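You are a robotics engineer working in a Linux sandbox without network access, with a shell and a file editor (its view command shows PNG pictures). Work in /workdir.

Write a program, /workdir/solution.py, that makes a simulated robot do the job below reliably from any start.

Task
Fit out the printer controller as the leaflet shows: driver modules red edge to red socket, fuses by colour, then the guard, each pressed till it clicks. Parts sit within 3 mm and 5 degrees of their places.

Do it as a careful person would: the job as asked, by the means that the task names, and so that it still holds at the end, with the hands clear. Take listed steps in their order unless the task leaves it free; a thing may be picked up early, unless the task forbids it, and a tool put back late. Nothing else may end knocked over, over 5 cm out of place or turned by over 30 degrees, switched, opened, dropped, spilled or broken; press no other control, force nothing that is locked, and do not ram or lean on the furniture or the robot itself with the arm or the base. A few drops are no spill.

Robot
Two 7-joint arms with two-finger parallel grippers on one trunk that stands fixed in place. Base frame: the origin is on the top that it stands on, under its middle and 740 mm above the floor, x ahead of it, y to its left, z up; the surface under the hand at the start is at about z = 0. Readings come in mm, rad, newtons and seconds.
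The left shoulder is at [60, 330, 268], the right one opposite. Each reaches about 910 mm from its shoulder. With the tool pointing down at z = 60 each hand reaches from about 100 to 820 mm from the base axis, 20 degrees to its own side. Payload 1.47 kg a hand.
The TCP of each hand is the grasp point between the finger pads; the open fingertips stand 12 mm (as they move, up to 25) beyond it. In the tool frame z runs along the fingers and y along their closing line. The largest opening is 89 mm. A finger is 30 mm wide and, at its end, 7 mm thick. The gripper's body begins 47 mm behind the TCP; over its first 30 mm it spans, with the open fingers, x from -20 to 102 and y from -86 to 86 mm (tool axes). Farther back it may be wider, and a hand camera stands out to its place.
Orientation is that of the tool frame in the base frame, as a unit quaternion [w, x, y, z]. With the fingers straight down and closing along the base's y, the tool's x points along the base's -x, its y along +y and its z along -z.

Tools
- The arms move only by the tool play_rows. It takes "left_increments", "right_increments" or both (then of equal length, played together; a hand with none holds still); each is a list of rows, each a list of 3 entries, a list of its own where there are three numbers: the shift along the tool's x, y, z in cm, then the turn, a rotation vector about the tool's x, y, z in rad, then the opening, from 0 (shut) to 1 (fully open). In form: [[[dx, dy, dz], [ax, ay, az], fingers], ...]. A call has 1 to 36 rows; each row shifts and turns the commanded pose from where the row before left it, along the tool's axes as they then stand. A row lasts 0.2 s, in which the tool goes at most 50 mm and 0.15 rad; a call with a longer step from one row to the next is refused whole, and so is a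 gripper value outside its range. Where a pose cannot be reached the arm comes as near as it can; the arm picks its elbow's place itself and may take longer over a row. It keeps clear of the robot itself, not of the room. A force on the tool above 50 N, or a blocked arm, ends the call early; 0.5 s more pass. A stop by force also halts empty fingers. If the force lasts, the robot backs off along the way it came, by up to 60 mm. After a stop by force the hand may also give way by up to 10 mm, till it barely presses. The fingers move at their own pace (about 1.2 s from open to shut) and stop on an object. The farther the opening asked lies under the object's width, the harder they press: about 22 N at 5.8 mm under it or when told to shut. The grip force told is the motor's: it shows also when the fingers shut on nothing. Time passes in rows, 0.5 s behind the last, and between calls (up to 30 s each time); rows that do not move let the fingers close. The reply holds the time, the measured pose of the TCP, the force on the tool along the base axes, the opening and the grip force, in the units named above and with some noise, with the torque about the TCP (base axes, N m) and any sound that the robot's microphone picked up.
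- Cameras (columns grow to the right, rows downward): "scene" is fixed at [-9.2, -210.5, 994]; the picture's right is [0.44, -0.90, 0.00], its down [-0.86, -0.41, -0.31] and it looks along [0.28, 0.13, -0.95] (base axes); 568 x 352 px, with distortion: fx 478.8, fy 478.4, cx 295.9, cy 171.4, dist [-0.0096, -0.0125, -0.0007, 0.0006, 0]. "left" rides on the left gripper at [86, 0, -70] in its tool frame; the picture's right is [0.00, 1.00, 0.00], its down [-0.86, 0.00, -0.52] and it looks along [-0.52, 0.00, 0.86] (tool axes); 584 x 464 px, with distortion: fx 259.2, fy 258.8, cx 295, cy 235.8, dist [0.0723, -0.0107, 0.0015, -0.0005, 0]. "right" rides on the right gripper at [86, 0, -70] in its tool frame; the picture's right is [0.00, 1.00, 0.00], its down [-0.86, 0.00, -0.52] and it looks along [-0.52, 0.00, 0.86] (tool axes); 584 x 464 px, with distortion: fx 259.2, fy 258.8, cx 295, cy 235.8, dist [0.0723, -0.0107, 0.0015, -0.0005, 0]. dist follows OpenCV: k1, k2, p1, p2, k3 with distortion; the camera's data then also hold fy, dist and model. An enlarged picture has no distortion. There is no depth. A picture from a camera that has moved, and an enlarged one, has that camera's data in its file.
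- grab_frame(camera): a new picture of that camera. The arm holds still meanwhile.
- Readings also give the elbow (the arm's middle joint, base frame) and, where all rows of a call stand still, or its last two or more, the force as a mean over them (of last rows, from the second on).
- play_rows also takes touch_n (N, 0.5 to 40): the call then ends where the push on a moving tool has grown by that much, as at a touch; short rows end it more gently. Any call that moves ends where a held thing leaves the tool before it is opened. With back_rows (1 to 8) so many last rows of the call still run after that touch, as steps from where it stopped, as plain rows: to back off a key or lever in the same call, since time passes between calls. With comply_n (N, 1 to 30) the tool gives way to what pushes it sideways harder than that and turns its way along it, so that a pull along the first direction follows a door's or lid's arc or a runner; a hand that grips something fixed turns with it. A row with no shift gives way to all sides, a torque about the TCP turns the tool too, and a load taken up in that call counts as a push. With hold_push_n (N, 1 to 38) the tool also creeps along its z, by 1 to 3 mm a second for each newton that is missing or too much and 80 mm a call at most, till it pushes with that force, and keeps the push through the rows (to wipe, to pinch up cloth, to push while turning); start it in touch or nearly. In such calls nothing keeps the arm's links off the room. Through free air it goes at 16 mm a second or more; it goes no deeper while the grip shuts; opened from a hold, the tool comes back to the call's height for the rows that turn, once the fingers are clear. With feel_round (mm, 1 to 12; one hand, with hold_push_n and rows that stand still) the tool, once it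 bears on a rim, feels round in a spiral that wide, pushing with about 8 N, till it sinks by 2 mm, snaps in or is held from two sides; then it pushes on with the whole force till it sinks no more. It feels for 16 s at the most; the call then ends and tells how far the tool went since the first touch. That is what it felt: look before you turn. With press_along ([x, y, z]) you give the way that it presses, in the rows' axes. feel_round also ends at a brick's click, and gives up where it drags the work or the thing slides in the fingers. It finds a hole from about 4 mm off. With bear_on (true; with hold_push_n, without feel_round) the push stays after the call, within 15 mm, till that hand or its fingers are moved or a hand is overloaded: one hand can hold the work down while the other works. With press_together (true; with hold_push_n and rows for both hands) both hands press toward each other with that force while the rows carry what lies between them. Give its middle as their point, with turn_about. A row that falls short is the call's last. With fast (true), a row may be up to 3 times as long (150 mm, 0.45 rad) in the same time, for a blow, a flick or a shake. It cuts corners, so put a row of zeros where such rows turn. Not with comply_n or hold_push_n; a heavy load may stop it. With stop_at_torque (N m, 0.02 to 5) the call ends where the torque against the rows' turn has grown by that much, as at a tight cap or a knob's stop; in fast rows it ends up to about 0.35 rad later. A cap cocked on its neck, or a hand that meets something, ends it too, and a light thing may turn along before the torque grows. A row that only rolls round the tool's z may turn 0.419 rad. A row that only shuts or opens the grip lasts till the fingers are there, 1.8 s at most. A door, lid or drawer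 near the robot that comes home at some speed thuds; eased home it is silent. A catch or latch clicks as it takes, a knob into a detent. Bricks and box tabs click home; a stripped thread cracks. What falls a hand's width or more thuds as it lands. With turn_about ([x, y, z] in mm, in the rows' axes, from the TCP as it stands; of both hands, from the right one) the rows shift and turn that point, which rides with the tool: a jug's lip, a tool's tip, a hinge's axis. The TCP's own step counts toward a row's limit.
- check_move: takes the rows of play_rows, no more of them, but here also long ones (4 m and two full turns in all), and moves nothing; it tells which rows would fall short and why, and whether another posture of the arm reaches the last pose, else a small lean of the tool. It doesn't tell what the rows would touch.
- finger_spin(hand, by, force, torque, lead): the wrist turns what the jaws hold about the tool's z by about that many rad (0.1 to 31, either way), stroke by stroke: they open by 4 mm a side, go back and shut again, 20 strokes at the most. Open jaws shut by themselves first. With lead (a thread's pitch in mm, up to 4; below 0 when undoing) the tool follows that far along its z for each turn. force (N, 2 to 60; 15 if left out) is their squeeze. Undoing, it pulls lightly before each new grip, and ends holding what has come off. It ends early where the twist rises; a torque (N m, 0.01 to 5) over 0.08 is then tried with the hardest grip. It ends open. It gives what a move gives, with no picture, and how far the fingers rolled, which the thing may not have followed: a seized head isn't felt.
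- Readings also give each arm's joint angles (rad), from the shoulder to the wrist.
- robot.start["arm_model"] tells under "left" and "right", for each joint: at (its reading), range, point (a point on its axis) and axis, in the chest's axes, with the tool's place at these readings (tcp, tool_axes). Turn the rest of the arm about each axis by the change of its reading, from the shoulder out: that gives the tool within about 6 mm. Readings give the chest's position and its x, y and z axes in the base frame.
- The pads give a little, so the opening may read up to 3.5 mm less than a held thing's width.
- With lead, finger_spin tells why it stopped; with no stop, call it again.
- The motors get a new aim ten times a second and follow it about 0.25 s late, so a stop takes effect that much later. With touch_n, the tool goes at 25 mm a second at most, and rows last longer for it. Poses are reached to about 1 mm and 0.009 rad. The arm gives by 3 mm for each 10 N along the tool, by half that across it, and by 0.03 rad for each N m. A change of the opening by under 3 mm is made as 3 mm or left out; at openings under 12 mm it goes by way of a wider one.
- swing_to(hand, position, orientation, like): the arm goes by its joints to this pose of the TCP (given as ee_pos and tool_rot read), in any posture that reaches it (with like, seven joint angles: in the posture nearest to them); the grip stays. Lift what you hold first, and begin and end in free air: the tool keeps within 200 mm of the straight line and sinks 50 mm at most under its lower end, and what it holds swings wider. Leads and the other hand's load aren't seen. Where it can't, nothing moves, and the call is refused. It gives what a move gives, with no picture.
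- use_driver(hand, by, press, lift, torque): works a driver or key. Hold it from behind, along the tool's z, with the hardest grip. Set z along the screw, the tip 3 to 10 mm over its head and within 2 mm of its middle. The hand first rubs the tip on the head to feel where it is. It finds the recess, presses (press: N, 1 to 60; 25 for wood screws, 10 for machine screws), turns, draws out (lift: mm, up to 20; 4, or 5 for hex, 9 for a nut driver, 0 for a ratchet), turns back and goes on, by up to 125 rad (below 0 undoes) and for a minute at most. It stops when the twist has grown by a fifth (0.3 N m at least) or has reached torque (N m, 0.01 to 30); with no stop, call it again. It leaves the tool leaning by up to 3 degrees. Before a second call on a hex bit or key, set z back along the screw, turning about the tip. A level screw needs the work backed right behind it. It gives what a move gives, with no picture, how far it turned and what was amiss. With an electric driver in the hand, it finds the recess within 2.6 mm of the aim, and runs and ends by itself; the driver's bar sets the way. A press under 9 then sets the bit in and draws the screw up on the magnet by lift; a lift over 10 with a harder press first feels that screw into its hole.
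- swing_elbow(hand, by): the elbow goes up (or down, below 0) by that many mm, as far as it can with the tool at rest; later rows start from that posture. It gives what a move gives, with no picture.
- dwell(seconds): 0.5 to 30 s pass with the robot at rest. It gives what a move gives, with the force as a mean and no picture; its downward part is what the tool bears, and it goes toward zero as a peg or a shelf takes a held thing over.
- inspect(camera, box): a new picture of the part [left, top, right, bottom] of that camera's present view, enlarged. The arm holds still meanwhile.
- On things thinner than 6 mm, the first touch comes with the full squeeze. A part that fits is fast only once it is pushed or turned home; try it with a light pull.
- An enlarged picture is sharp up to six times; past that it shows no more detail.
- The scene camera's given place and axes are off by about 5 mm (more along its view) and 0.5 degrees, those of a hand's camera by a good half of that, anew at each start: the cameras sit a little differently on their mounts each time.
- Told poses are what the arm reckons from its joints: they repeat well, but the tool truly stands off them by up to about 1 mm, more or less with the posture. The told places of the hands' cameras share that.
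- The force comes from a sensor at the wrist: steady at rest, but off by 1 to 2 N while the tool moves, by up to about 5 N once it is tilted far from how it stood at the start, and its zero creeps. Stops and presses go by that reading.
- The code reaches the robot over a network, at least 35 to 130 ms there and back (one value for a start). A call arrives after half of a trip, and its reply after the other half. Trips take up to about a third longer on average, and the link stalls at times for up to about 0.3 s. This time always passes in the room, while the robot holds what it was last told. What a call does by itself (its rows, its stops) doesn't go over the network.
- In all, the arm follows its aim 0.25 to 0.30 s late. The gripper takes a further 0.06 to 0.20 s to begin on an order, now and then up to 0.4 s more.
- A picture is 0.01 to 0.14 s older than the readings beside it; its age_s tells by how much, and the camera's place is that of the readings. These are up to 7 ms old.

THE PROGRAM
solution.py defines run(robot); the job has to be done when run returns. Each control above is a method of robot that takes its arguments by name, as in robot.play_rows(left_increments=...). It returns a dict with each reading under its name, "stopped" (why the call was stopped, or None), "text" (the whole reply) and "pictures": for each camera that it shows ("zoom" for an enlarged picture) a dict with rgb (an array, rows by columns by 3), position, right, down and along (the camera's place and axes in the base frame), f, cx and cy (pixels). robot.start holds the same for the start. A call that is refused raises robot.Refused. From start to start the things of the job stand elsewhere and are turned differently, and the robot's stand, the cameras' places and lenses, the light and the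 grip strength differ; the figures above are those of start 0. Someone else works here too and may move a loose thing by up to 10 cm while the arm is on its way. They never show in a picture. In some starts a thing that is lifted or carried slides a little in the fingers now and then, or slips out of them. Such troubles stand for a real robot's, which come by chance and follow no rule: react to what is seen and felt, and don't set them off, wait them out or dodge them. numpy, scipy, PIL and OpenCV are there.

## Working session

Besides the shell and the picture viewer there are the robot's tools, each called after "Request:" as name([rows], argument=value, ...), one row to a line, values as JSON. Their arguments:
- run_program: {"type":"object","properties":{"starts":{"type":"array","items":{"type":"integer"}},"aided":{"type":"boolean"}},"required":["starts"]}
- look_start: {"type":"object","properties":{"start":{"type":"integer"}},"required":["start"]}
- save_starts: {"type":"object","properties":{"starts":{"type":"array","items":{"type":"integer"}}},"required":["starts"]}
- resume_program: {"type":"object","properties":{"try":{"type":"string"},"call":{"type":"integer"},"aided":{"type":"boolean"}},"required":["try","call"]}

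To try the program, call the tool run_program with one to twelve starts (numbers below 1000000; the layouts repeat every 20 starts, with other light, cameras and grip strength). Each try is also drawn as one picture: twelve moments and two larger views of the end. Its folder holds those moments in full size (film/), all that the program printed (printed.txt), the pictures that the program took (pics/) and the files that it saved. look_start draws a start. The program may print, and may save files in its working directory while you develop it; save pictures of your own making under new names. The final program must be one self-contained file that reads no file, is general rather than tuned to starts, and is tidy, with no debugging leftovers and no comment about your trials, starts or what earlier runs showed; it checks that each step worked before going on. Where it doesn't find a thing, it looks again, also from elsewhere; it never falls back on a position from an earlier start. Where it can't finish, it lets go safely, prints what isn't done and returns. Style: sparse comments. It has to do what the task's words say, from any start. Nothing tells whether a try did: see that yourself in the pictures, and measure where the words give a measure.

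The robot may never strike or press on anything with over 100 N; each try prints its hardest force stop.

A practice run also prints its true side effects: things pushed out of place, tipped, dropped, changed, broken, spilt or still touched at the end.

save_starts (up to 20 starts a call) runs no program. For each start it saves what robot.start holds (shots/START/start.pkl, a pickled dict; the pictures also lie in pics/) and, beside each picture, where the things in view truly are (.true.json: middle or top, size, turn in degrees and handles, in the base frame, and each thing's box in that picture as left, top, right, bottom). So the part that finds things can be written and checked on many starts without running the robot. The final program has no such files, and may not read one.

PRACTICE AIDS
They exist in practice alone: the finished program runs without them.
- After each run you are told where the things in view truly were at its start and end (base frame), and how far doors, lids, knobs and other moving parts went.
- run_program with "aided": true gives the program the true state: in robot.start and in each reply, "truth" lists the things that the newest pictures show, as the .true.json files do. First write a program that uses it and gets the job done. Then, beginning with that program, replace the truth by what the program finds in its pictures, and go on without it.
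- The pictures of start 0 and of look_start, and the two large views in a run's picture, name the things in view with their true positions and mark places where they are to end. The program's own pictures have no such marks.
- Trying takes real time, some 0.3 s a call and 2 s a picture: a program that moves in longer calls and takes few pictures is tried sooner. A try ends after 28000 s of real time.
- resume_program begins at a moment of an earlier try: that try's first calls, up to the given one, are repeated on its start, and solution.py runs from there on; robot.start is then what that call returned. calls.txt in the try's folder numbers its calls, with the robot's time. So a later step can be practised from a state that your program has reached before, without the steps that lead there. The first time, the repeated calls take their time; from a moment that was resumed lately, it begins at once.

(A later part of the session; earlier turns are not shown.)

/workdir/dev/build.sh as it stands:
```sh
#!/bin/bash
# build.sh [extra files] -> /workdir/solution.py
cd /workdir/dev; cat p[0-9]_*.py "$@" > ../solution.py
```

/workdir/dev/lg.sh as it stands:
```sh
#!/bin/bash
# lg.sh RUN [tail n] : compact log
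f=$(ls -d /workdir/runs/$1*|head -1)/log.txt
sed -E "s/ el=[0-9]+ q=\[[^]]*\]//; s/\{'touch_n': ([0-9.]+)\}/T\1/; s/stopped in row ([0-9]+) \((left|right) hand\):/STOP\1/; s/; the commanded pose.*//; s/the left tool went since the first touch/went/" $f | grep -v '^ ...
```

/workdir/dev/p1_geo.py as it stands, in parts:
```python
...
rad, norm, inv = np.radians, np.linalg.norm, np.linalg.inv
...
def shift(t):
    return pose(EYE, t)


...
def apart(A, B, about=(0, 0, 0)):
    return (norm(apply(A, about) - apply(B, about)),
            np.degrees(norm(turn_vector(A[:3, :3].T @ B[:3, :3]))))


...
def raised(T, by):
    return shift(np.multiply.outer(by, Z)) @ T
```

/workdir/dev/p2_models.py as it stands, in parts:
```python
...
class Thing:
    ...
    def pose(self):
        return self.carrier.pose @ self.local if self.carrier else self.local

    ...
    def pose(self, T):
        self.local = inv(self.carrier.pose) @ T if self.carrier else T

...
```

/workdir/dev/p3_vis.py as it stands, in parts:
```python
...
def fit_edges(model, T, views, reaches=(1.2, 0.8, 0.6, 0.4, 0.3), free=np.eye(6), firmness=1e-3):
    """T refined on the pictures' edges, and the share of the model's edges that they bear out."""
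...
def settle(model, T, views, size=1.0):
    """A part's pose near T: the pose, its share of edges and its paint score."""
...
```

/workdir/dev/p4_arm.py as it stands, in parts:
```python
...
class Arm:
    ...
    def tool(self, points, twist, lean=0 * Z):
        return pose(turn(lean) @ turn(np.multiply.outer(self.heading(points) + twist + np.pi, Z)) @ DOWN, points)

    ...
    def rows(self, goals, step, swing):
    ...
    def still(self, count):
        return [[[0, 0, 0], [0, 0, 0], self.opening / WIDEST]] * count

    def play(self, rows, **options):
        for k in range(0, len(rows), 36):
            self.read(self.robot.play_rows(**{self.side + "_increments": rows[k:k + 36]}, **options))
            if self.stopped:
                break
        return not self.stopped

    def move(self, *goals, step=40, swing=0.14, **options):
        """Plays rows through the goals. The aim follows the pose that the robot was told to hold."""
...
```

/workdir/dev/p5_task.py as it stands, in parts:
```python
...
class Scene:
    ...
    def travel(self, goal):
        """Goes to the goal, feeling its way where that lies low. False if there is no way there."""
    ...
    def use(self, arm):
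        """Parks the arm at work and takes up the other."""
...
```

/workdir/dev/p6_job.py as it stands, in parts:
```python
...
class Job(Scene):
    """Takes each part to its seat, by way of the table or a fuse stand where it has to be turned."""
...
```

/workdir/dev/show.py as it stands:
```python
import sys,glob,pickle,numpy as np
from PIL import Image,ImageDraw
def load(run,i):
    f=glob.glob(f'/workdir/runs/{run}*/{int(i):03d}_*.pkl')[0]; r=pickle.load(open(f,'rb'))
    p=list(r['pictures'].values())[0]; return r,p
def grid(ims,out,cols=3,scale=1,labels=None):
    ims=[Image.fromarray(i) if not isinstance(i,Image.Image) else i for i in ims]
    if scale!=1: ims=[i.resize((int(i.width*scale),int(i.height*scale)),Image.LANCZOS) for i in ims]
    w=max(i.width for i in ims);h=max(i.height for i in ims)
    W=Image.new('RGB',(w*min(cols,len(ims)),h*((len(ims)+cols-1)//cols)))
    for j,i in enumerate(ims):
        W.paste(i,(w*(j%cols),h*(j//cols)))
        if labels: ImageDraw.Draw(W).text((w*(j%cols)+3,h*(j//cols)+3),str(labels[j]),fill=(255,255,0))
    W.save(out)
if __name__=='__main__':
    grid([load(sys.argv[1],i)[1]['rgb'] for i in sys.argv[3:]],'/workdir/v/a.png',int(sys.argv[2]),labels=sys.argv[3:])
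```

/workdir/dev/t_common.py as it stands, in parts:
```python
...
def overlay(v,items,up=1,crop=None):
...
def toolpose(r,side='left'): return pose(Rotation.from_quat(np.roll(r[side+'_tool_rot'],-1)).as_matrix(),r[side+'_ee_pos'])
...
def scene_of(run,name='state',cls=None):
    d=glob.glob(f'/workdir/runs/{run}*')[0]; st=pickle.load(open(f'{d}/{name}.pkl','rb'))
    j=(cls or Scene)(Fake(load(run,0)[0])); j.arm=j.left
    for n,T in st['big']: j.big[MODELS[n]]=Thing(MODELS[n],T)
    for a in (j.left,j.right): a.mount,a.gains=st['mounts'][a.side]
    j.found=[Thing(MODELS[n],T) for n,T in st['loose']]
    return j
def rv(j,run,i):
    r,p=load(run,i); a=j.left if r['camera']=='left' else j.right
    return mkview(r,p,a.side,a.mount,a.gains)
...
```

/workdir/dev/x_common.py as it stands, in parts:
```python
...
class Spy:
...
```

```bash
cd /workdir; echo ======23; dev/lg.sh 014_start23 | grep -A14 '< plan' | tail -50 | grep -v 'T5'; dev/lg.sh 014_start23 | tail -8; echo ======24; dev/lg.sh 014_start24 | tail -17; echo ======25; dev/lg.sh 014_start25 | tail -14; echo ======27; dev/lg.sh 014_start27 | tail -12
```

```text
======23
[222] l 12  t=391.7 p=[390.6, 285.9, 124.7] w=20.5 F=[0.0, 0.0, -0.4]  
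--
< plan 12s blue module at [390. 285.  18.] tilt 0 -> stand axis 1 w 20.4 open 29.4 lean 5 twist -0 hold at [ 0.   0.  21.7] phi 5
[241] l 11  t=425.8 p=[388.6, 285.4, 120.0] w=29.5 F=[0.5, 0.3, -0.4]  
   refit blue module 0.95 d=[ 0.27 -0.1  -0.18] 0.4deg zoom#51
[244] l 6 T4 t=431.3 p=[387.4, 285.8, 41.6] w=29.5 F=[0.5, 0.2, -0.2]  
[245] l 3 T4 t=432.5 p=[388.2, 285.2, 40.3] w=29.5 F=[0.6, 0.2, -0.2]  
[246] l 12 T3.5 t=435.5 p=[388.9, 284.5, 30.6] w=29.5 F=[0.6, 0.5, 0.2]  
[247] l 4  t=437.3 p=[388.9, 284.5, 30.7] w=20.5 F=[0.6, 0.3, 0.0]  
[248] l 7  t=439.3 p=[388.7, 284.7, 55.8] w=20.5 F=[0.6, 0.6, -0.5]  
[249] l 5  t=440.9 p=[388.6, 285.5, 75.1] w=20.5 F=[0.4, 0.3, -0.4]  
   refit blue module 0.91 d=[ 0.03 -0.13 -0.05] 0.5deg zoom#52
< check_held 1s G [-0.5  0.1 21.5] turned 0.5
< pick 22s 
[253] l 12  t=444.2 p=[388.4, 286.0, 125.2] w=20.5 F=[0.4, 0.3, -0.6]  
--
< plan 13s blue module at [391. 284.  18.] tilt 0 -> stand axis 1 w 20.4 open 29.4 lean 0 twist 0 hold at [ 0.   0.  19.5] phi 0
[272] l 11  t=477.6 p=[389.9, 284.3, 119.6] w=29.5 F=[0.3, 0.6, -0.3]  
   refit blue module 0.92 d=[ 0.11 -0.02 -0.12] 0.4deg zoom#56
[275] l 6 T4 t=483.1 p=[389.6, 284.3, 39.0] w=29.5 F=[0.2, 0.7, -0.4]  
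[276] l 3 T4 t=484.3 p=[390.3, 285.1, 39.2] w=29.5 F=[0.0, 0.4, -0.3]  
[277] l 12 T3.5 t=487.3 p=[390.9, 284.6, 29.7] w=29.5 F=[0.0, 0.5, -0.3]  
[278] l 4  t=489.3 p=[390.8, 284.4, 29.8] w=20.5 F=[0.3, 0.3, -0.5]  
[279] l 7  t=491.4 p=[390.3, 284.6, 55.0] w=20.5 F=[0.1, 0.4, -0.6]  
[280] l 5  t=493.0 p=[390.5, 284.1, 74.4] w=20.5 F=[0.2, 0.3, -0.7]  
   refit blue module 0.89 d=[ 0.54 -0.4  -0.24] 1.1deg zoom#57
< check_held 1s G [ 0.4  0.2 20.1] turned 1.0
< pick 20s 
[284] l 12  t=496.2 p=[388.5, 285.8, 123.8] w=20.5 F=[0.4, 0.3, -0.7]  
--
< plan 14s blue module at [389. 285.  17.] tilt 0 -> stand axis 1 w 20.4 open 29.4 lean 5 twist 0 hold at [ 0.   0.  21.7] phi 5
[303] l 11  t=529.0 p=[391.1, 283.7, 121.0] w=29.5 F=[0.1, 0.3, -0.6]  
   refit blue module 0.94 d=[ 0.29  0.29 -0.19] 0.6deg zoom#61
[306] l 6 T4 t=534.5 p=[391.1, 284.4, 41.8] w=29.5 F=[-0.2, 0.6, -0.6]  
[307] l 3 T4 t=535.6 p=[390.9, 283.9, 40.6] w=29.5 F=[-0.1, 0.4, -0.6]  
[308] l 12 T3.5 t=538.7 p=[391.2, 284.0, 30.1] w=29.5 F=[-0.2, 0.5, -0.5]  
[309] l 4  t=540.7 p=[391.2, 284.0, 30.1] w=20.5 F=[-0.3, 0.3, -0.4]  
[310] l 7  t=542.7 p=[391.1, 284.6, 55.6] w=20.5 F=[-0.1, 0.5, -0.9]  
[311] l 5  t=544.3 p=[390.8, 284.3, 75.5] w=20.5 F=[-0.3, 0.2, -0.8]  
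   refit blue module 0.96 d=[-0.07 -0.02  0.04] 0.5deg zoom#62
< check_held 1s G [-0.5  0.1 21. ] turned 0.6
< pick 22s 
[315] l 12  t=547.5 p=[392.2, 284.6, 125.1] w=15.2 F=[-0.3, 0.2, -0.8]  
[309] l 4  t=540.7 p=[391.2, 284.0, 30.1] w=20.5 F=[-0.3, 0.3, -0.4]  
[310] l 7  t=542.7 p=[391.1, 284.6, 55.6] w=20.5 F=[-0.1, 0.5, -0.9]  
[311] l 5  t=544.3 p=[390.8, 284.3, 75.5] w=20.5 F=[-0.3, 0.2, -0.8]  
   refit blue module 0.96 d=[-0.07 -0.02  0.04] 0.5deg zoom#62
< check_held 1s G [-0.5  0.1 21. ] turned 0.6
< pick 22s 
[315] l 12  t=547.5 p=[392.2, 284.6, 125.1] w=15.2 F=[-0.3, 0.2, -0.8]  
[316] l 16 T5 t=551.3 p=[392.5, 284.3, 57.4] w=15.2 F=[-0.1, 0.4, -0.7]  
======24
[131] check: ["row 9, 10, 11 (row 9: the arm would meet the robot's body; short by 6.0 mm and 0.087 rad; another posture of the arm reaches the last pose)"]
[132] check: ["row 9, 10, 11, 12, 15, 16, 17, 18, 19, 20 (row 9: the arm would meet the robot's body; short by 6.0 mm and 0.087 rad; another posture of the arm reaches the last pose)"]
[133] check: ["row 9, 10, 11, 12 (row 9: the arm would meet the robot's body; short by 6.0 mm and 0.087 rad; another posture of the arm reaches the last pose)"]
[134] check: ["row 9, 10, 11, 12, 13, 15, 16, 17, 18, 19, 20 (row 9: the arm would meet the robot's body; short by 6.0 mm and 0.087 rad; another posture of the arm reaches the last pose)"]
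< plan 19s blue module at [223. -13.  17.] tilt 98 -> lay axis 1 w 20.4 open 29.4 lean 2 twist 74 hold at [12.  0. 18.] phi 100
[137] l 27  t=248.7 p=[219.9, -12.9, 119.9] w=29.3 F=[0.0, -0.8, 0.7]  
[138] l 14 T5 t=252.1 p=[219.3, -13.0, 61.1] w=29.3 F=[-0.3, -0.9, 0.6]  
   refit blue module 0.95 d=[-0.06  0.18  0.01] 0.2deg zoom#30
[140] l 6 T4 t=254.1 p=[219.5, -13.4, 46.1] w=29.3 F=[-0.4, -0.3, 0.5]  
[141] l 15 T3.5 t=257.6 p=[219.2, -13.3, 34.7] w=29.3 F=[0.7, -0.5, 0.9] STOP14 the force on the tool changed by as much as was asked
[142] l 4  t=259.6 p=[219.2, -13.2, 34.9] w=20.4 F=[0.1, 0.2, 1.8]  
[143] l 7  t=261.7 p=[219.3, -13.4, 59.4] w=20.4 F=[-0.1, -0.7, 0.4]  
[144] l 5  t=263.3 p=[219.8, -13.6, 79.4] w=20.4 F=[0.1, -0.4, 0.5]  
   refit blue module 0.95 d=[ 0.08 -0.02 -0.1 ] 0.6deg zoom#31
< check_held 1s G [12.3  0.  16.6] turned 0.6
< pick 21s 
[148] l 20  t=268.1 p=[389.7, 298.2, 120.3] w=9.9 F=[0.3, -0.1, 0.5] STOP20 the held thing left the tool
======25
[197] l 8 T4 t=347.9 p=[390.9, 333.5, 41.6] w=20.5 F=[0.1, -0.1, 0.4]  
[198] l 3 T4 t=349.2 p=[390.5, 332.5, 40.4] w=20.5 F=[0.1, 0.5, 0.5]  
[199] l 11 T3.5 t=351.2 p=[391.0, 332.7, 35.8] w=20.5 F=[-0.1, 0.7, 1.2] STOP7 the force on the tool changed by as much as was asked
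[200] l 4  t=352.9 p=[391.0, 332.7, 35.8] w=29.7 F=[-0.1, 0.1, 0.3]  
[201] l 7  t=354.9 p=[391.3, 332.7, 61.1] w=29.7 F=[0.0, 0.2, 0.0]  
[203] l 28  t=361.3 p=[391.0, 314.0, 122.2] w=88.8 F=[-0.2, 0.7, 0.0]  
[206] l 19  t=365.9 p=[417.4, 344.3, 121.8] w=88.8 F=[0.1, 0.0, 0.3]  
   find blue module 2 [392. 342.  12.] 0.90 157 zoom#47
< lay 17s 
< deliver 38s 
< plan 2s blue module at [392. 340.   9.] tilt 97 -> stand axis 1 w 15.0 open 24.0 lean 57 twist -105 hold at [-5.   0.  27.7] phi 40
[210] l 19  t=373.1 p=[395.7, 359.2, 121.0] w=24.4 F=[0.3, 0.2, 0.2]  
[211] l 16 T5 t=376.9 p=[396.0, 359.7, 54.3] w=24.4 F=[0.1, 0.0, 0.1]  
   refit blue module 0.35 d=[-0.66  1.02  1.51] 1.5deg zoom#48
======27
[89] check: ['row 13, 14, 15, 16, 17, 18, 19, 20 (row 13: joint 4 at its end (1 is at the shoulder); short by 28.0 mm and 0.279 rad; no clear posture reaches the last pose from here; it does
< plan 3s blue module at [162.  42.  16.] tilt 98 -> stand axis 1 w 15.0 open 24.0 lean 38 twist -138 hold at [-12.    0.   26.2] phi 60
[92] l 19  t=182.2 p=[140.1, 55.7, 124.0] w=24.1 F=[0.4, -0.4, 0.1]  
[93] l 16 T5 t=186.0 p=[139.9, 55.9, 54.7] w=24.1 F=[0.3, -0.2, 0.3]  
   refit blue module 0.99 d=[-0.01  0.14 -0.16] 1.0deg zoom#27
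[95] l 6 T4 t=187.8 p=[140.1, 55.5, 39.5] w=24.1 F=[0.3, -0.4, 0.4]  
[96] l 3 T4 t=189.0 p=[140.1, 55.6, 39.5] w=24.1 F=[0.3, -0.4, 0.3]  
[97] l 14 T3.5 t=192.4 p=[139.5, 56.3, 28.9] w=24.1 F=[0.8, -0.9, 2.4]  
[98] l 4  t=194.2 p=[139.1, 56.0, 28.9] w=15.0 F=[-0.2, -0.5, 4.7]  
[99] l 7  t=196.2 p=[138.6, 56.7, 53.4] w=15.0 F=[0.3, -0.5, 0.2]  
[100] l 5  t=197.8 p=[139.4, 56.5, 72.8] w=15.0 F=[0.2, -0.3, 0.3]  
   refit blue module 0.38 d=[ 0.02  0.33 -0.67] 1.9deg zoom#28
```

```bash
cd /workdir; cat > dev/pics.py <<'E'
import sys
from show import *
ims=[];lab=[]
for a in sys.argv[3:]:
    run,ids=a.split(':')
    for i in ids.split(','): ims.append(load(run,i)[1]['rgb']); lab.append(f'{run} {i}')
grid(ims,'/workdir/v/a.png',int(sys.argv[1]),float(sys.argv[2]),lab)
E
python3 dev/pics.py 4 .75 014_start0:37,48,49,50 014_start22:40,41,44 014_start25:48 014_start27:27,28 014_start24:31 014_start23:62; dev/lg.sh 014_start23 | grep -B12 -m2 'tilt 0 -> stand' | cut -c1-260 | tail -14
```

```text
--
[164] l 3 T4 t=294.1 p=[389.4, 285.4, 34.7] w=20.5 F=[0.1, 0.2, -0.2]  
[165] l 11 T3.5 t=295.9 p=[389.3, 284.9, 30.4] w=20.5 F=[0.4, 0.2, -0.1] STOP6 the force on the tool changed by as much as was asked
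[166] l 4  t=297.8 p=[389.3, 284.9, 30.4] w=29.5 F=[0.1, 0.2, -0.4]  
[167] l 7  t=299.8 p=[389.4, 285.2, 55.5] w=29.5 F=[0.0, 0.1, -0.5]  
[169] l 20  t=304.4 p=[384.5, 258.9, 132.0] w=88.8 F=[0.2, -0.1, -0.7]  
[172] l 19  t=308.9 p=[415.4, 284.3, 132.1] w=88.8 F=[0.0, 0.0, -0.5]  
   find blue module 2 [390. 285.  16.] 0.95 209 zoom#40
< lay 16s 
< deliver 32s 
[174] check: ['row 15, 16, 17, 18, 19, 20 (row 15: joint 6, 7 at its end (1 is at the shoulder); short by 33.0 mm and 0.087 rad; another posture of the arm reaches the last pose)']
[175] check: ['row 19, 20 (row 19: joint 6, 7 at its end (1 is at the shoulder); short by 59.0 mm and 0.227 rad; another posture of the arm reaches the last pose)']
[176] check: ['row 8, 9, 10, 11, 12 (row 8: joint 6, 7 at its end (1 is at the shoulder); short by 3.0 mm and 0.209 rad; another posture of the arm reaches the last pose)']
< plan 14s blue module at [390. 285.  18.] tilt 0 -> stand axis 1 w 20.4 open 29.4 lean 0 twist -0 hold at [ 0.   0.  19.5] phi 0
```

View /workdir/v/a.png

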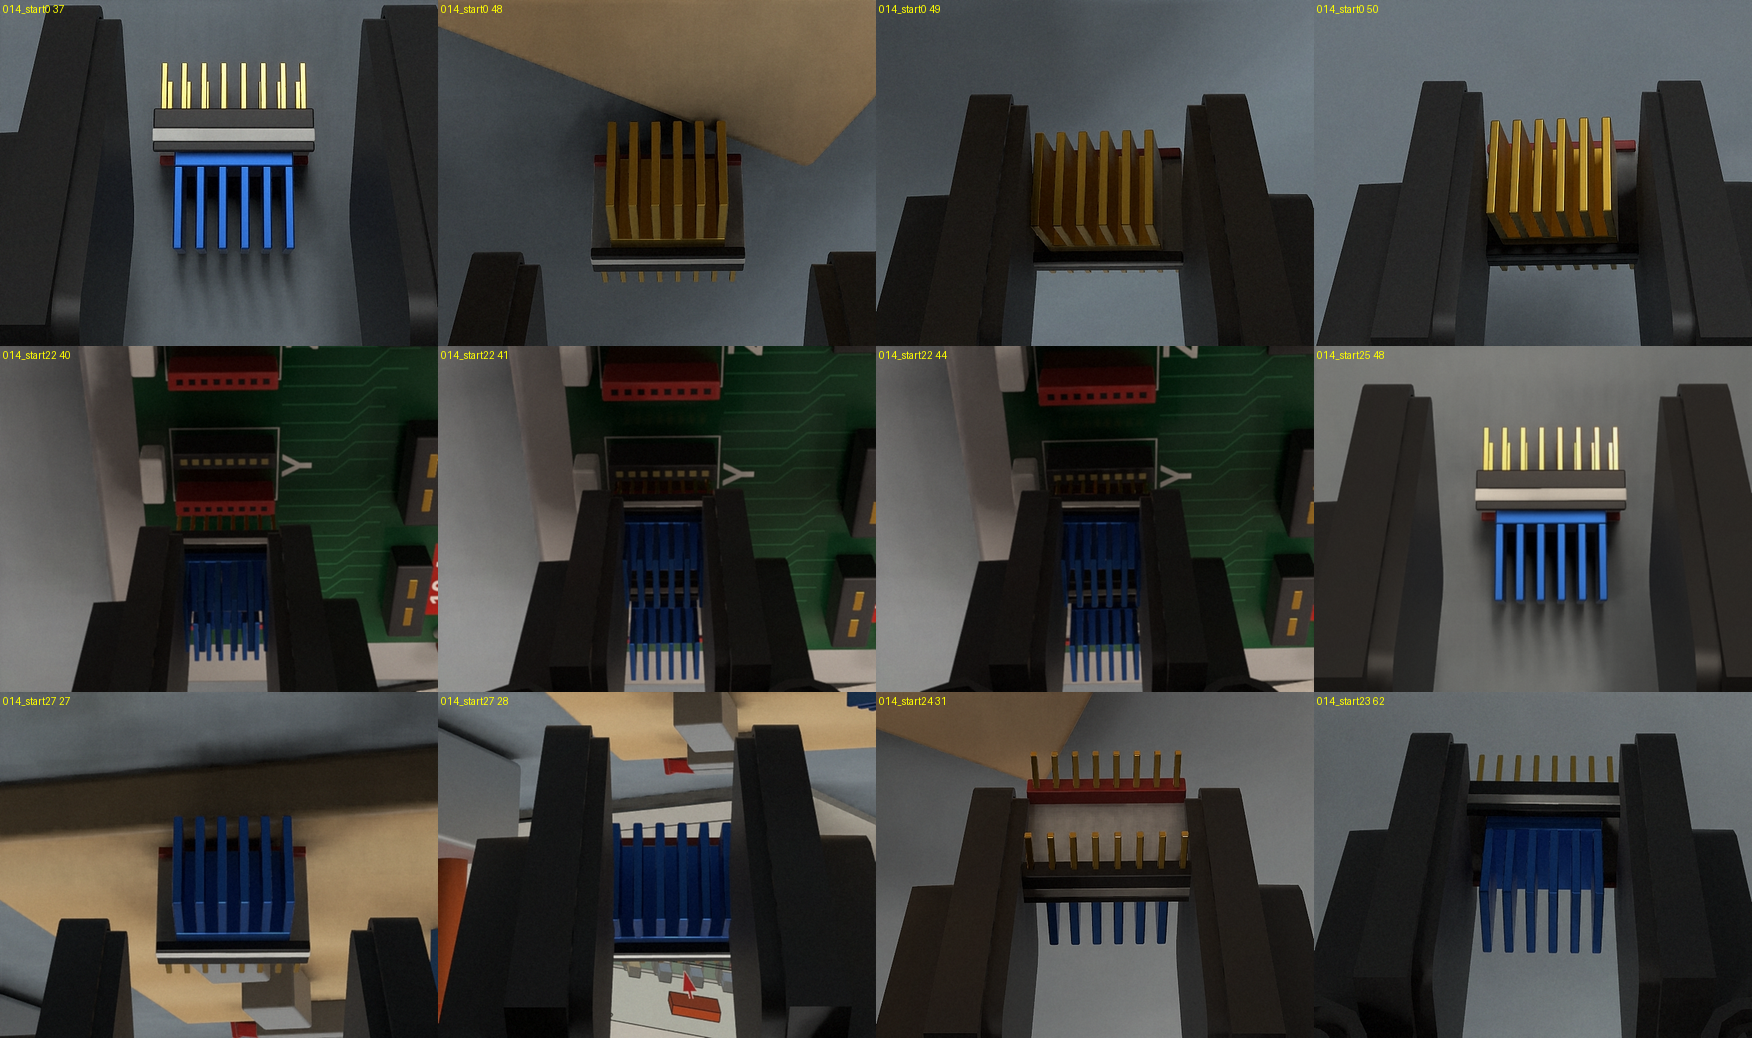

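```bash
cd /workdir/dev; python3 - <<'E'
import pickle
s=pickle.load(open('/workdir/shots/0/start.pkl','rb'))
m=s['arm_model']['left']
print({k:(v if k!='joints' else '') for k,v in m.items()} if isinstance(m,dict) else '')
for j in (m['joints'] if isinstance(m,dict) else m): print(j)
E
grep -E '^\[(7[0-9]|8[0-9]|16[6-9]|17[0-9])\]' ../runs/014_start23/log.txt | cut -c1-330 | sed -E 's/F=\[[^]]*\]//' | head -24
```

```text
{'at': [0.69551, -0.20316, -0.01518, 2.06246, -0.00279, 1.28229, -2.46022], 'range': [[-3.05433, 3.05433], [-2.02458, 2.05949], [-3.05433, 3.05433], [-0.05236, 3.15905], [-3.05433, 3.05433], [-1.65806, 3.10669], [-3.05433, 3.05433]], 'point': [[60.0, 330.0, 0.0], [60.0, 330.0, 0.0], [14.6, 367.9, 287.0], [54.6, 335.5, 297.6], [326.9, 115.0, 274.4], [326.9, 115.0, 274.4], [385.9, 67.1, 177.4]], 'axis': [[0.0, 0.0, -1.0], [0.6407, 0.7678, 0.0], [0.1549, -0.1293, -0.9794], [0.6292, 0.7772, -0.0031], [-0.7446, 0.6039, 0.2846], [0.6298, 0.7767, -0.0004], [0.0003, 0.0002, 1.0]], 'slides': [False, False, False, False, False, False, False], 'tcp': [385.8, 67.1, 27.6], 'tool_axes': [[-1.0, 0.0, 0.0003], [0.0, 1.0, -0.0002], [-0.0003, -0.0002, -1.0]]}
[70] l 35  t=133.4 p=[272.6, -223.7, 133.5] w=14.8  el=500 q=[1.1, 0.5, 0.1, 1.6, -0.1, 1.0, -0.6]  
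[71] l 7 {'touch_n': 5} t=135.4 p=[272.5, -223.6, 109.6] w=14.8  el=494 q=[1.1, 0.5, 0.1, 1.7, -0.1, 0.9, -0.6]  
[73] l 8 {'touch_n': 4} t=137.7 p=[272.3, -224.0, 89.6] w=14.8  el=487 q=[1.1, 0.6, 0.1, 1.7, -0.1, 0.9, -0.6]  
[75] l 3 {'touch_n': 4} t=139.1 p=[272.3, -224.1, 89.7] w=14.8  el=487 q=[1.1, 0.6, 0.1, 1.7, -0.1, 0.9, -0.6]  
[77] l 3 {'touch_n': 4} t=140.4 p=[272.9, -225.1, 89.5] w=14.8  el=486 q=[1.1, 0.6, 0.1, 1.7, -0.1, 0.9, -0.6]  
[79] l 3 {'touch_n': 4} t=141.7 p=[273.0, -223.6, 90.3] w=14.8  el=486 q=[1.1, 0.6, 0.1, 1.7, -0.1, 0.9, -0.6]  
[81] l 13 {'touch_n': 3.5} t=143.9 p=[272.8, -224.3, 86.7] w=14.8  el=485 q=[1.1, 0.6, 0.1, 1.7, -0.1, 0.9, -0.6] stopped in row 7 (left hand): the force on the tool changed by as much as was asked; the commanded pose now lies on the row's line, as far along as the tool got 
[82] l 10 {'hold_push_n': 20, 'feel_round': 2.5} t=152.8 p=[271.9, -223.0, 79.5] w=14.8  el=487 q=[1.1, 0.6, 0.1, 1.7, -0.1, 0.8, -0.5] stopped in row 10 (left hand): it sank and bears again, or is held from two sides; the commanded pose is now the measured one {'the left tool went since the first touch': [-1.
[83] l 4  t=154.6 p=[272.0, -223.0, 79.5] w=24.0  el=487 q=[1.1, 0.6, 0.1, 1.7, -0.1, 0.8, -0.5]  
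[84] l 7  t=156.6 p=[271.2, -222.7, 104.9] w=24.0  el=495 q=[1.1, 0.5, 0.1, 1.7, -0.1, 0.9, -0.5]  
[87] l 19  t=162.5 p=[211.0, -13.3, 120.8] w=24.0  el=564 q=[1.4, -0.3, 0.0, 2.9, -2.2, 0.7, 2.7]  
[88] l 15 {'touch_n': 5} t=166.1 p=[210.6, -13.3, 59.7] w=24.0  el=559 q=[1.4, 0.0, 0.1, 2.9, -2.3, 0.9, 3.0]  
[166] l 4  t=297.8 p=[389.3, 284.9, 30.4] w=29.5  el=497 q=[0.9, 0.6, -1.0, 2.3, -2.3, -0.7, 2.3]  
[167] l 7  t=299.8 p=[389.4, 285.2, 55.5] w=29.5  el=505 q=[1.0, 0.6, -1.1, 2.3, -2.4, -0.8, 2.4]  
[169] l 20  t=304.4 p=[384.5, 258.9, 132.0] w=88.8  el=544 q=[1.0, 0.3, -0.9, 2.1, -2.9, -0.9, 1.3]  
[172] l 19  t=308.9 p=[415.4, 284.3, 132.1] w=88.8  el=508 q=[1.1, 0.6, -1.3, 2.1, -2.5, -1.0, 2.6]  
[174] check: ['row 15, 16, 17, 18, 19, 20 (row 15: joint 6, 7 at its end (1 is at the shoulder); short by 33.0 mm and 0.087 rad; another posture of the arm reaches the last pose)']
[175] check: ['row 19, 20 (row 19: joint 6, 7 at its end (1 is at the shoulder); short by 59.0 mm and 0.227 rad; another posture of the arm reaches the last pose)']
[176] check: ['row 8, 9, 10, 11, 12 (row 8: joint 6, 7 at its end (1 is at the shoulder); short by 3.0 mm and 0.209 rad; another posture of the arm reaches the last pose)']
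[179] l 11  t=320.4 p=[389.7, 283.8, 119.3] w=29.5  el=522 q=[1.2, 0.5, -1.3, 2.2, -2.5, -0.9, 2.5]  Traceback (most recent call last):
  File "<stdin>", line 5, in <module>
KeyError: 'joints'
```

```bash
cd /workdir/dev; cat > x8.py <<'E'
def run(robot):
    r=Spy(robot); j=Job(r); a=j.left
    P=pose(a.tool(np.array([300,-50,330.]),0)[:3,:3],(300,-50,330.))
    j.use(j.left); j.travel(P); P=raised(P,-130); a.move(P)
    e=lambda: (a.pose-P)[:3,3].round(1).tolist()
    o=[]
    for k in range(5): a.play(a.still(3)); o.append(e())
    print('still',o)
    o=[]
    for k in range(6): a.move(raised(P,5),P,step=2.5); o.append(e())
    print('updown',o)
    o=[]
    for k in range(1,9): a.move(raised(shift(X*.25*k)@P,5),shift(X*.25*k)@P,step=2.5); o.append(e())
    print('x.25 updown',o)
    a.move(P); o=[]
    for k in range(1,11): a.move(shift(Y*.25*k)@P); o.append(e())
    print('y.25 plain',o)
    a.move(raised(P,10)); o=[]
    for k in range(1,11): a.move(raised(P,10-k),step=1.1); o.append(e())
    print('down 1',o)
    a.move(raised(P,10)); o=[]
    for k in range(1,11): a.play(a.rows([raised(P,10-k)],1.1,.1)); a.aim=raised(P,10-k); o.append(e())
    print('down 1 nostill',o)
    for amp in (2,):
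        o=[]
        for k in range(8):
            Q=shift(X*.25*k)@P
            a.move(*[shift(amp*(1-n/8)*np.array([np.cos(n*2.2),np.sin(n*2.2),np.cos(n*3.1)]))@Q for n in range(9)]); o.append(e())
        print('dither x.25',o)
    o=[]
    for k in range(8):
        a.move(shift(-X*3)@P,shift(X*.25*k)@P,step=1); o.append(e())
    print('from -x',o)
E
./build.sh x_common.py x8.py
```

```text
(no output)
```

Request:
run_program(starts=[0], aided=true)

```text
start 0: the program ran to its end; ended at 129 s after 73 calls; force stops 0; side effects: none; picture: runs/015_start0/film.png
truly, at the start (base frame, mm): printer controller middle [304.0, -179.0, 40.0], turned -81.0 degrees; blue driver module middle [270.0, 28.0, 16.0], turned -145.0 degrees; blue driver module middle [219.0, -19.0, 16.0], turned -37.0 degrees; blue driver module middle [305.0, -15.0, 22.0], turned -90.0 degrees; gold driver module middle [233.0, 91.0, 11.0], turned 90.0 degrees; red blade fuse middle [315.0, 7.0, 11.0], turned 146.0 degrees; blue blade fuse middle [345.0, 45.0, 20.0], turned -90.0 degrees; board guard middle [275.0, -443.0, 20.0], turned -51.0 degrees; controller leaflet middle [499.0, -207.0, 133.0], turned -92.0 degrees; module board middle [290.0, 15.0, 10.0], turned -90.0 degrees; guard board middle [310.0, -415.0, 5.0], turned -87.0 degrees
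truly, at the end (base frame, mm): printer controller middle [304.0, -179.0, 40.0], turned -81.0 degrees; blue driver module middle [270.0, 28.0, 16.0], turned -145.0 degrees; blue driver module middle [219.0, -19.0, 16.0], turned -37.0 degrees; blue driver module middle [305.0, -15.0, 22.0], turned -90.0 degrees; gold driver module middle [233.0, 91.0, 11.0], turned 90.0 degrees; red blade fuse middle [315.0, 7.0, 11.0], turned 146.0 degrees; blue blade fuse middle [345.0, 45.0, 20.0], turned -90.0 degrees; board guard middle [275.0, -443.0, 20.0], turned -51.0 degrees; module board middle [290.0, 15.0, 10.0], turned -90.0 degrees; controller leaflet middle [499.0, -207.0, 133.0], turned -92.0 degrees; guard board middle [310.0, -415.0, 5.0], turned -87.0 degrees
still [[0.2, 0.7, 0.1], [0.2, 0.7, 0.1], [0.2, 0.7, 0.1], [0.2, 0.7, 0.1], [0.2, 0.7, 0.1]]
updown [[0.3, -0.2, -0.4], [0.3, 0.0, -0.5], [0.4, -0.1, -0.4], [-0.4, 0.0, -0.4], [-0.3, -0.1, -0.1], [-0.3, 0.1, 0.0]]
x.25 updown [[-0.3, 0.1, 0.1], [0.5, 0.5, 0.3], [0.7, 0.3, -0.1], [0.7, 0.5, -0.1], [1.7, 1.0, -0.2], [1.8, 1.0, -0.2], [1.9, 0.9, -0.4], [1.8, 1.1, -0.2]]
y.25 plain [[0.1, 1.5, 0.0], [0.1, 1.5, 0.0], [0.1, 1.5, 0.0], [-0.1, 2.6, -0.4], [-0.1, 2.6, -0.4], [-0.1, 2.6, -0.4], [-0.1, 2.6, -0.4], [-0.6, 3.4, -0.2], [-0.6, 3.4, -0.2], [-0.5, 3.4, -0.2]]
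down 1 [[-0.5, 1.3, 8.7], [-0.6, 1.3, 7.6], [-0.6, 1.4, 6.6], [-0.4, 1.4, 5.4], [-0.6, 1.5, 4.6], [-0.5, 1.4, 3.3], [-0.4, 1.3, 2.5], [-0.5, 1.5, 1.3], [-0.5, 1.4, 0.5], [-0.5, 1.5, -0.6]]
down 1 nostill [[-0.4, 0.9, 9.2], [-0.7, 1.0, 8.2], [-0.5, 1.1, 7.1], [-0.5, 1.1, 6.0], [-0.7, 1.1, 4.9], [-0.7, 1.1, 3.7], [-0.7, 1.2, 2.4], [-0.7, 1.2, 1.5], [-0.7, 1.3, 0.4], [-0.7, 1.3, -0.5]]
dither x.25 [[-0.5, 1.6, 0.1], [-0.3, 1.8, 0.1], [0.9, -0.3, -0.1], [0.5, 0.0, -0.4], [1.0, 0.0, -0.3], [1.6, -0.7, -0.6], [2.0, -0.2, -0.5], [2.2, -0.1, 0.0]]
from -x [[0.4, 0.2, 0.0], [0.6, 0.2, -0.2], [1.0, -0.9, -0.5], [1.5, -0.6, -0.9], [1.5, -0.5, -0.9], [1.2, -0.6, -0.9], [2.4, -0.1, -0.8], [1.8, -0.1, -0.3]]
```

```bash
cd /workdir/dev; cat > t_dbg.py <<'E'
from t_common import *
ims=[];lab=[]
def case(run,plan,near,hover,held=None):
    j=scene_of(run,f'plan{plan}',Job); part=min(j.found,key=lambda t:norm(t.centre-near)); m=part.model
    v=rv(j,run,hover); T,s=fit_edges(m,part.pose,[v],firmness=5); ims.append(overlay(v,[(m,T)],1.5,.17)); lab.append(f'{s:.2f}')
    T2,s2,_=settle(m,part.pose,[v],.6); ims.append(overlay(v,[(m,T2)],1.5,.17)); lab.append(f'settle {s2:.2f} {(T2-T)[:3,3].round(1)} {apart(T,T2)[1]:.0f}')
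    if held:
        r=load(run,held)[0]; v=rv(j,run,held)
        P=pose(toolpose(r)[:3,:3],near_tool); T=toolpose(r)@inv(P)@T
        T,s=fit_edges(m,T,[v],firmness=3); ims.append(overlay(v,[(m,T)],1.5,.17)); lab.append(f'{s:.2f}')
        T2,s2,_=settle(m,T,[v],.6); ims.append(overlay(v,[(m,T2)],1.5,.17)); lab.append(f'settle {s2:.2f} {(T2-T)[:3,3].round(1)} {apart(T,T2)[1]:.0f}')
near_tool=(139.1,56,28.9)
case('014_start27',27,(162,42,16),27,28)
case('014_start25',48,(392,340,9),48)
case('014_start0',37,(393,294,8),37)
mosaic(ims,'/workdir/v/a.png',4,.8,labels=lab)
E
python3 t_dbg.py
```

```text
(no output)
```

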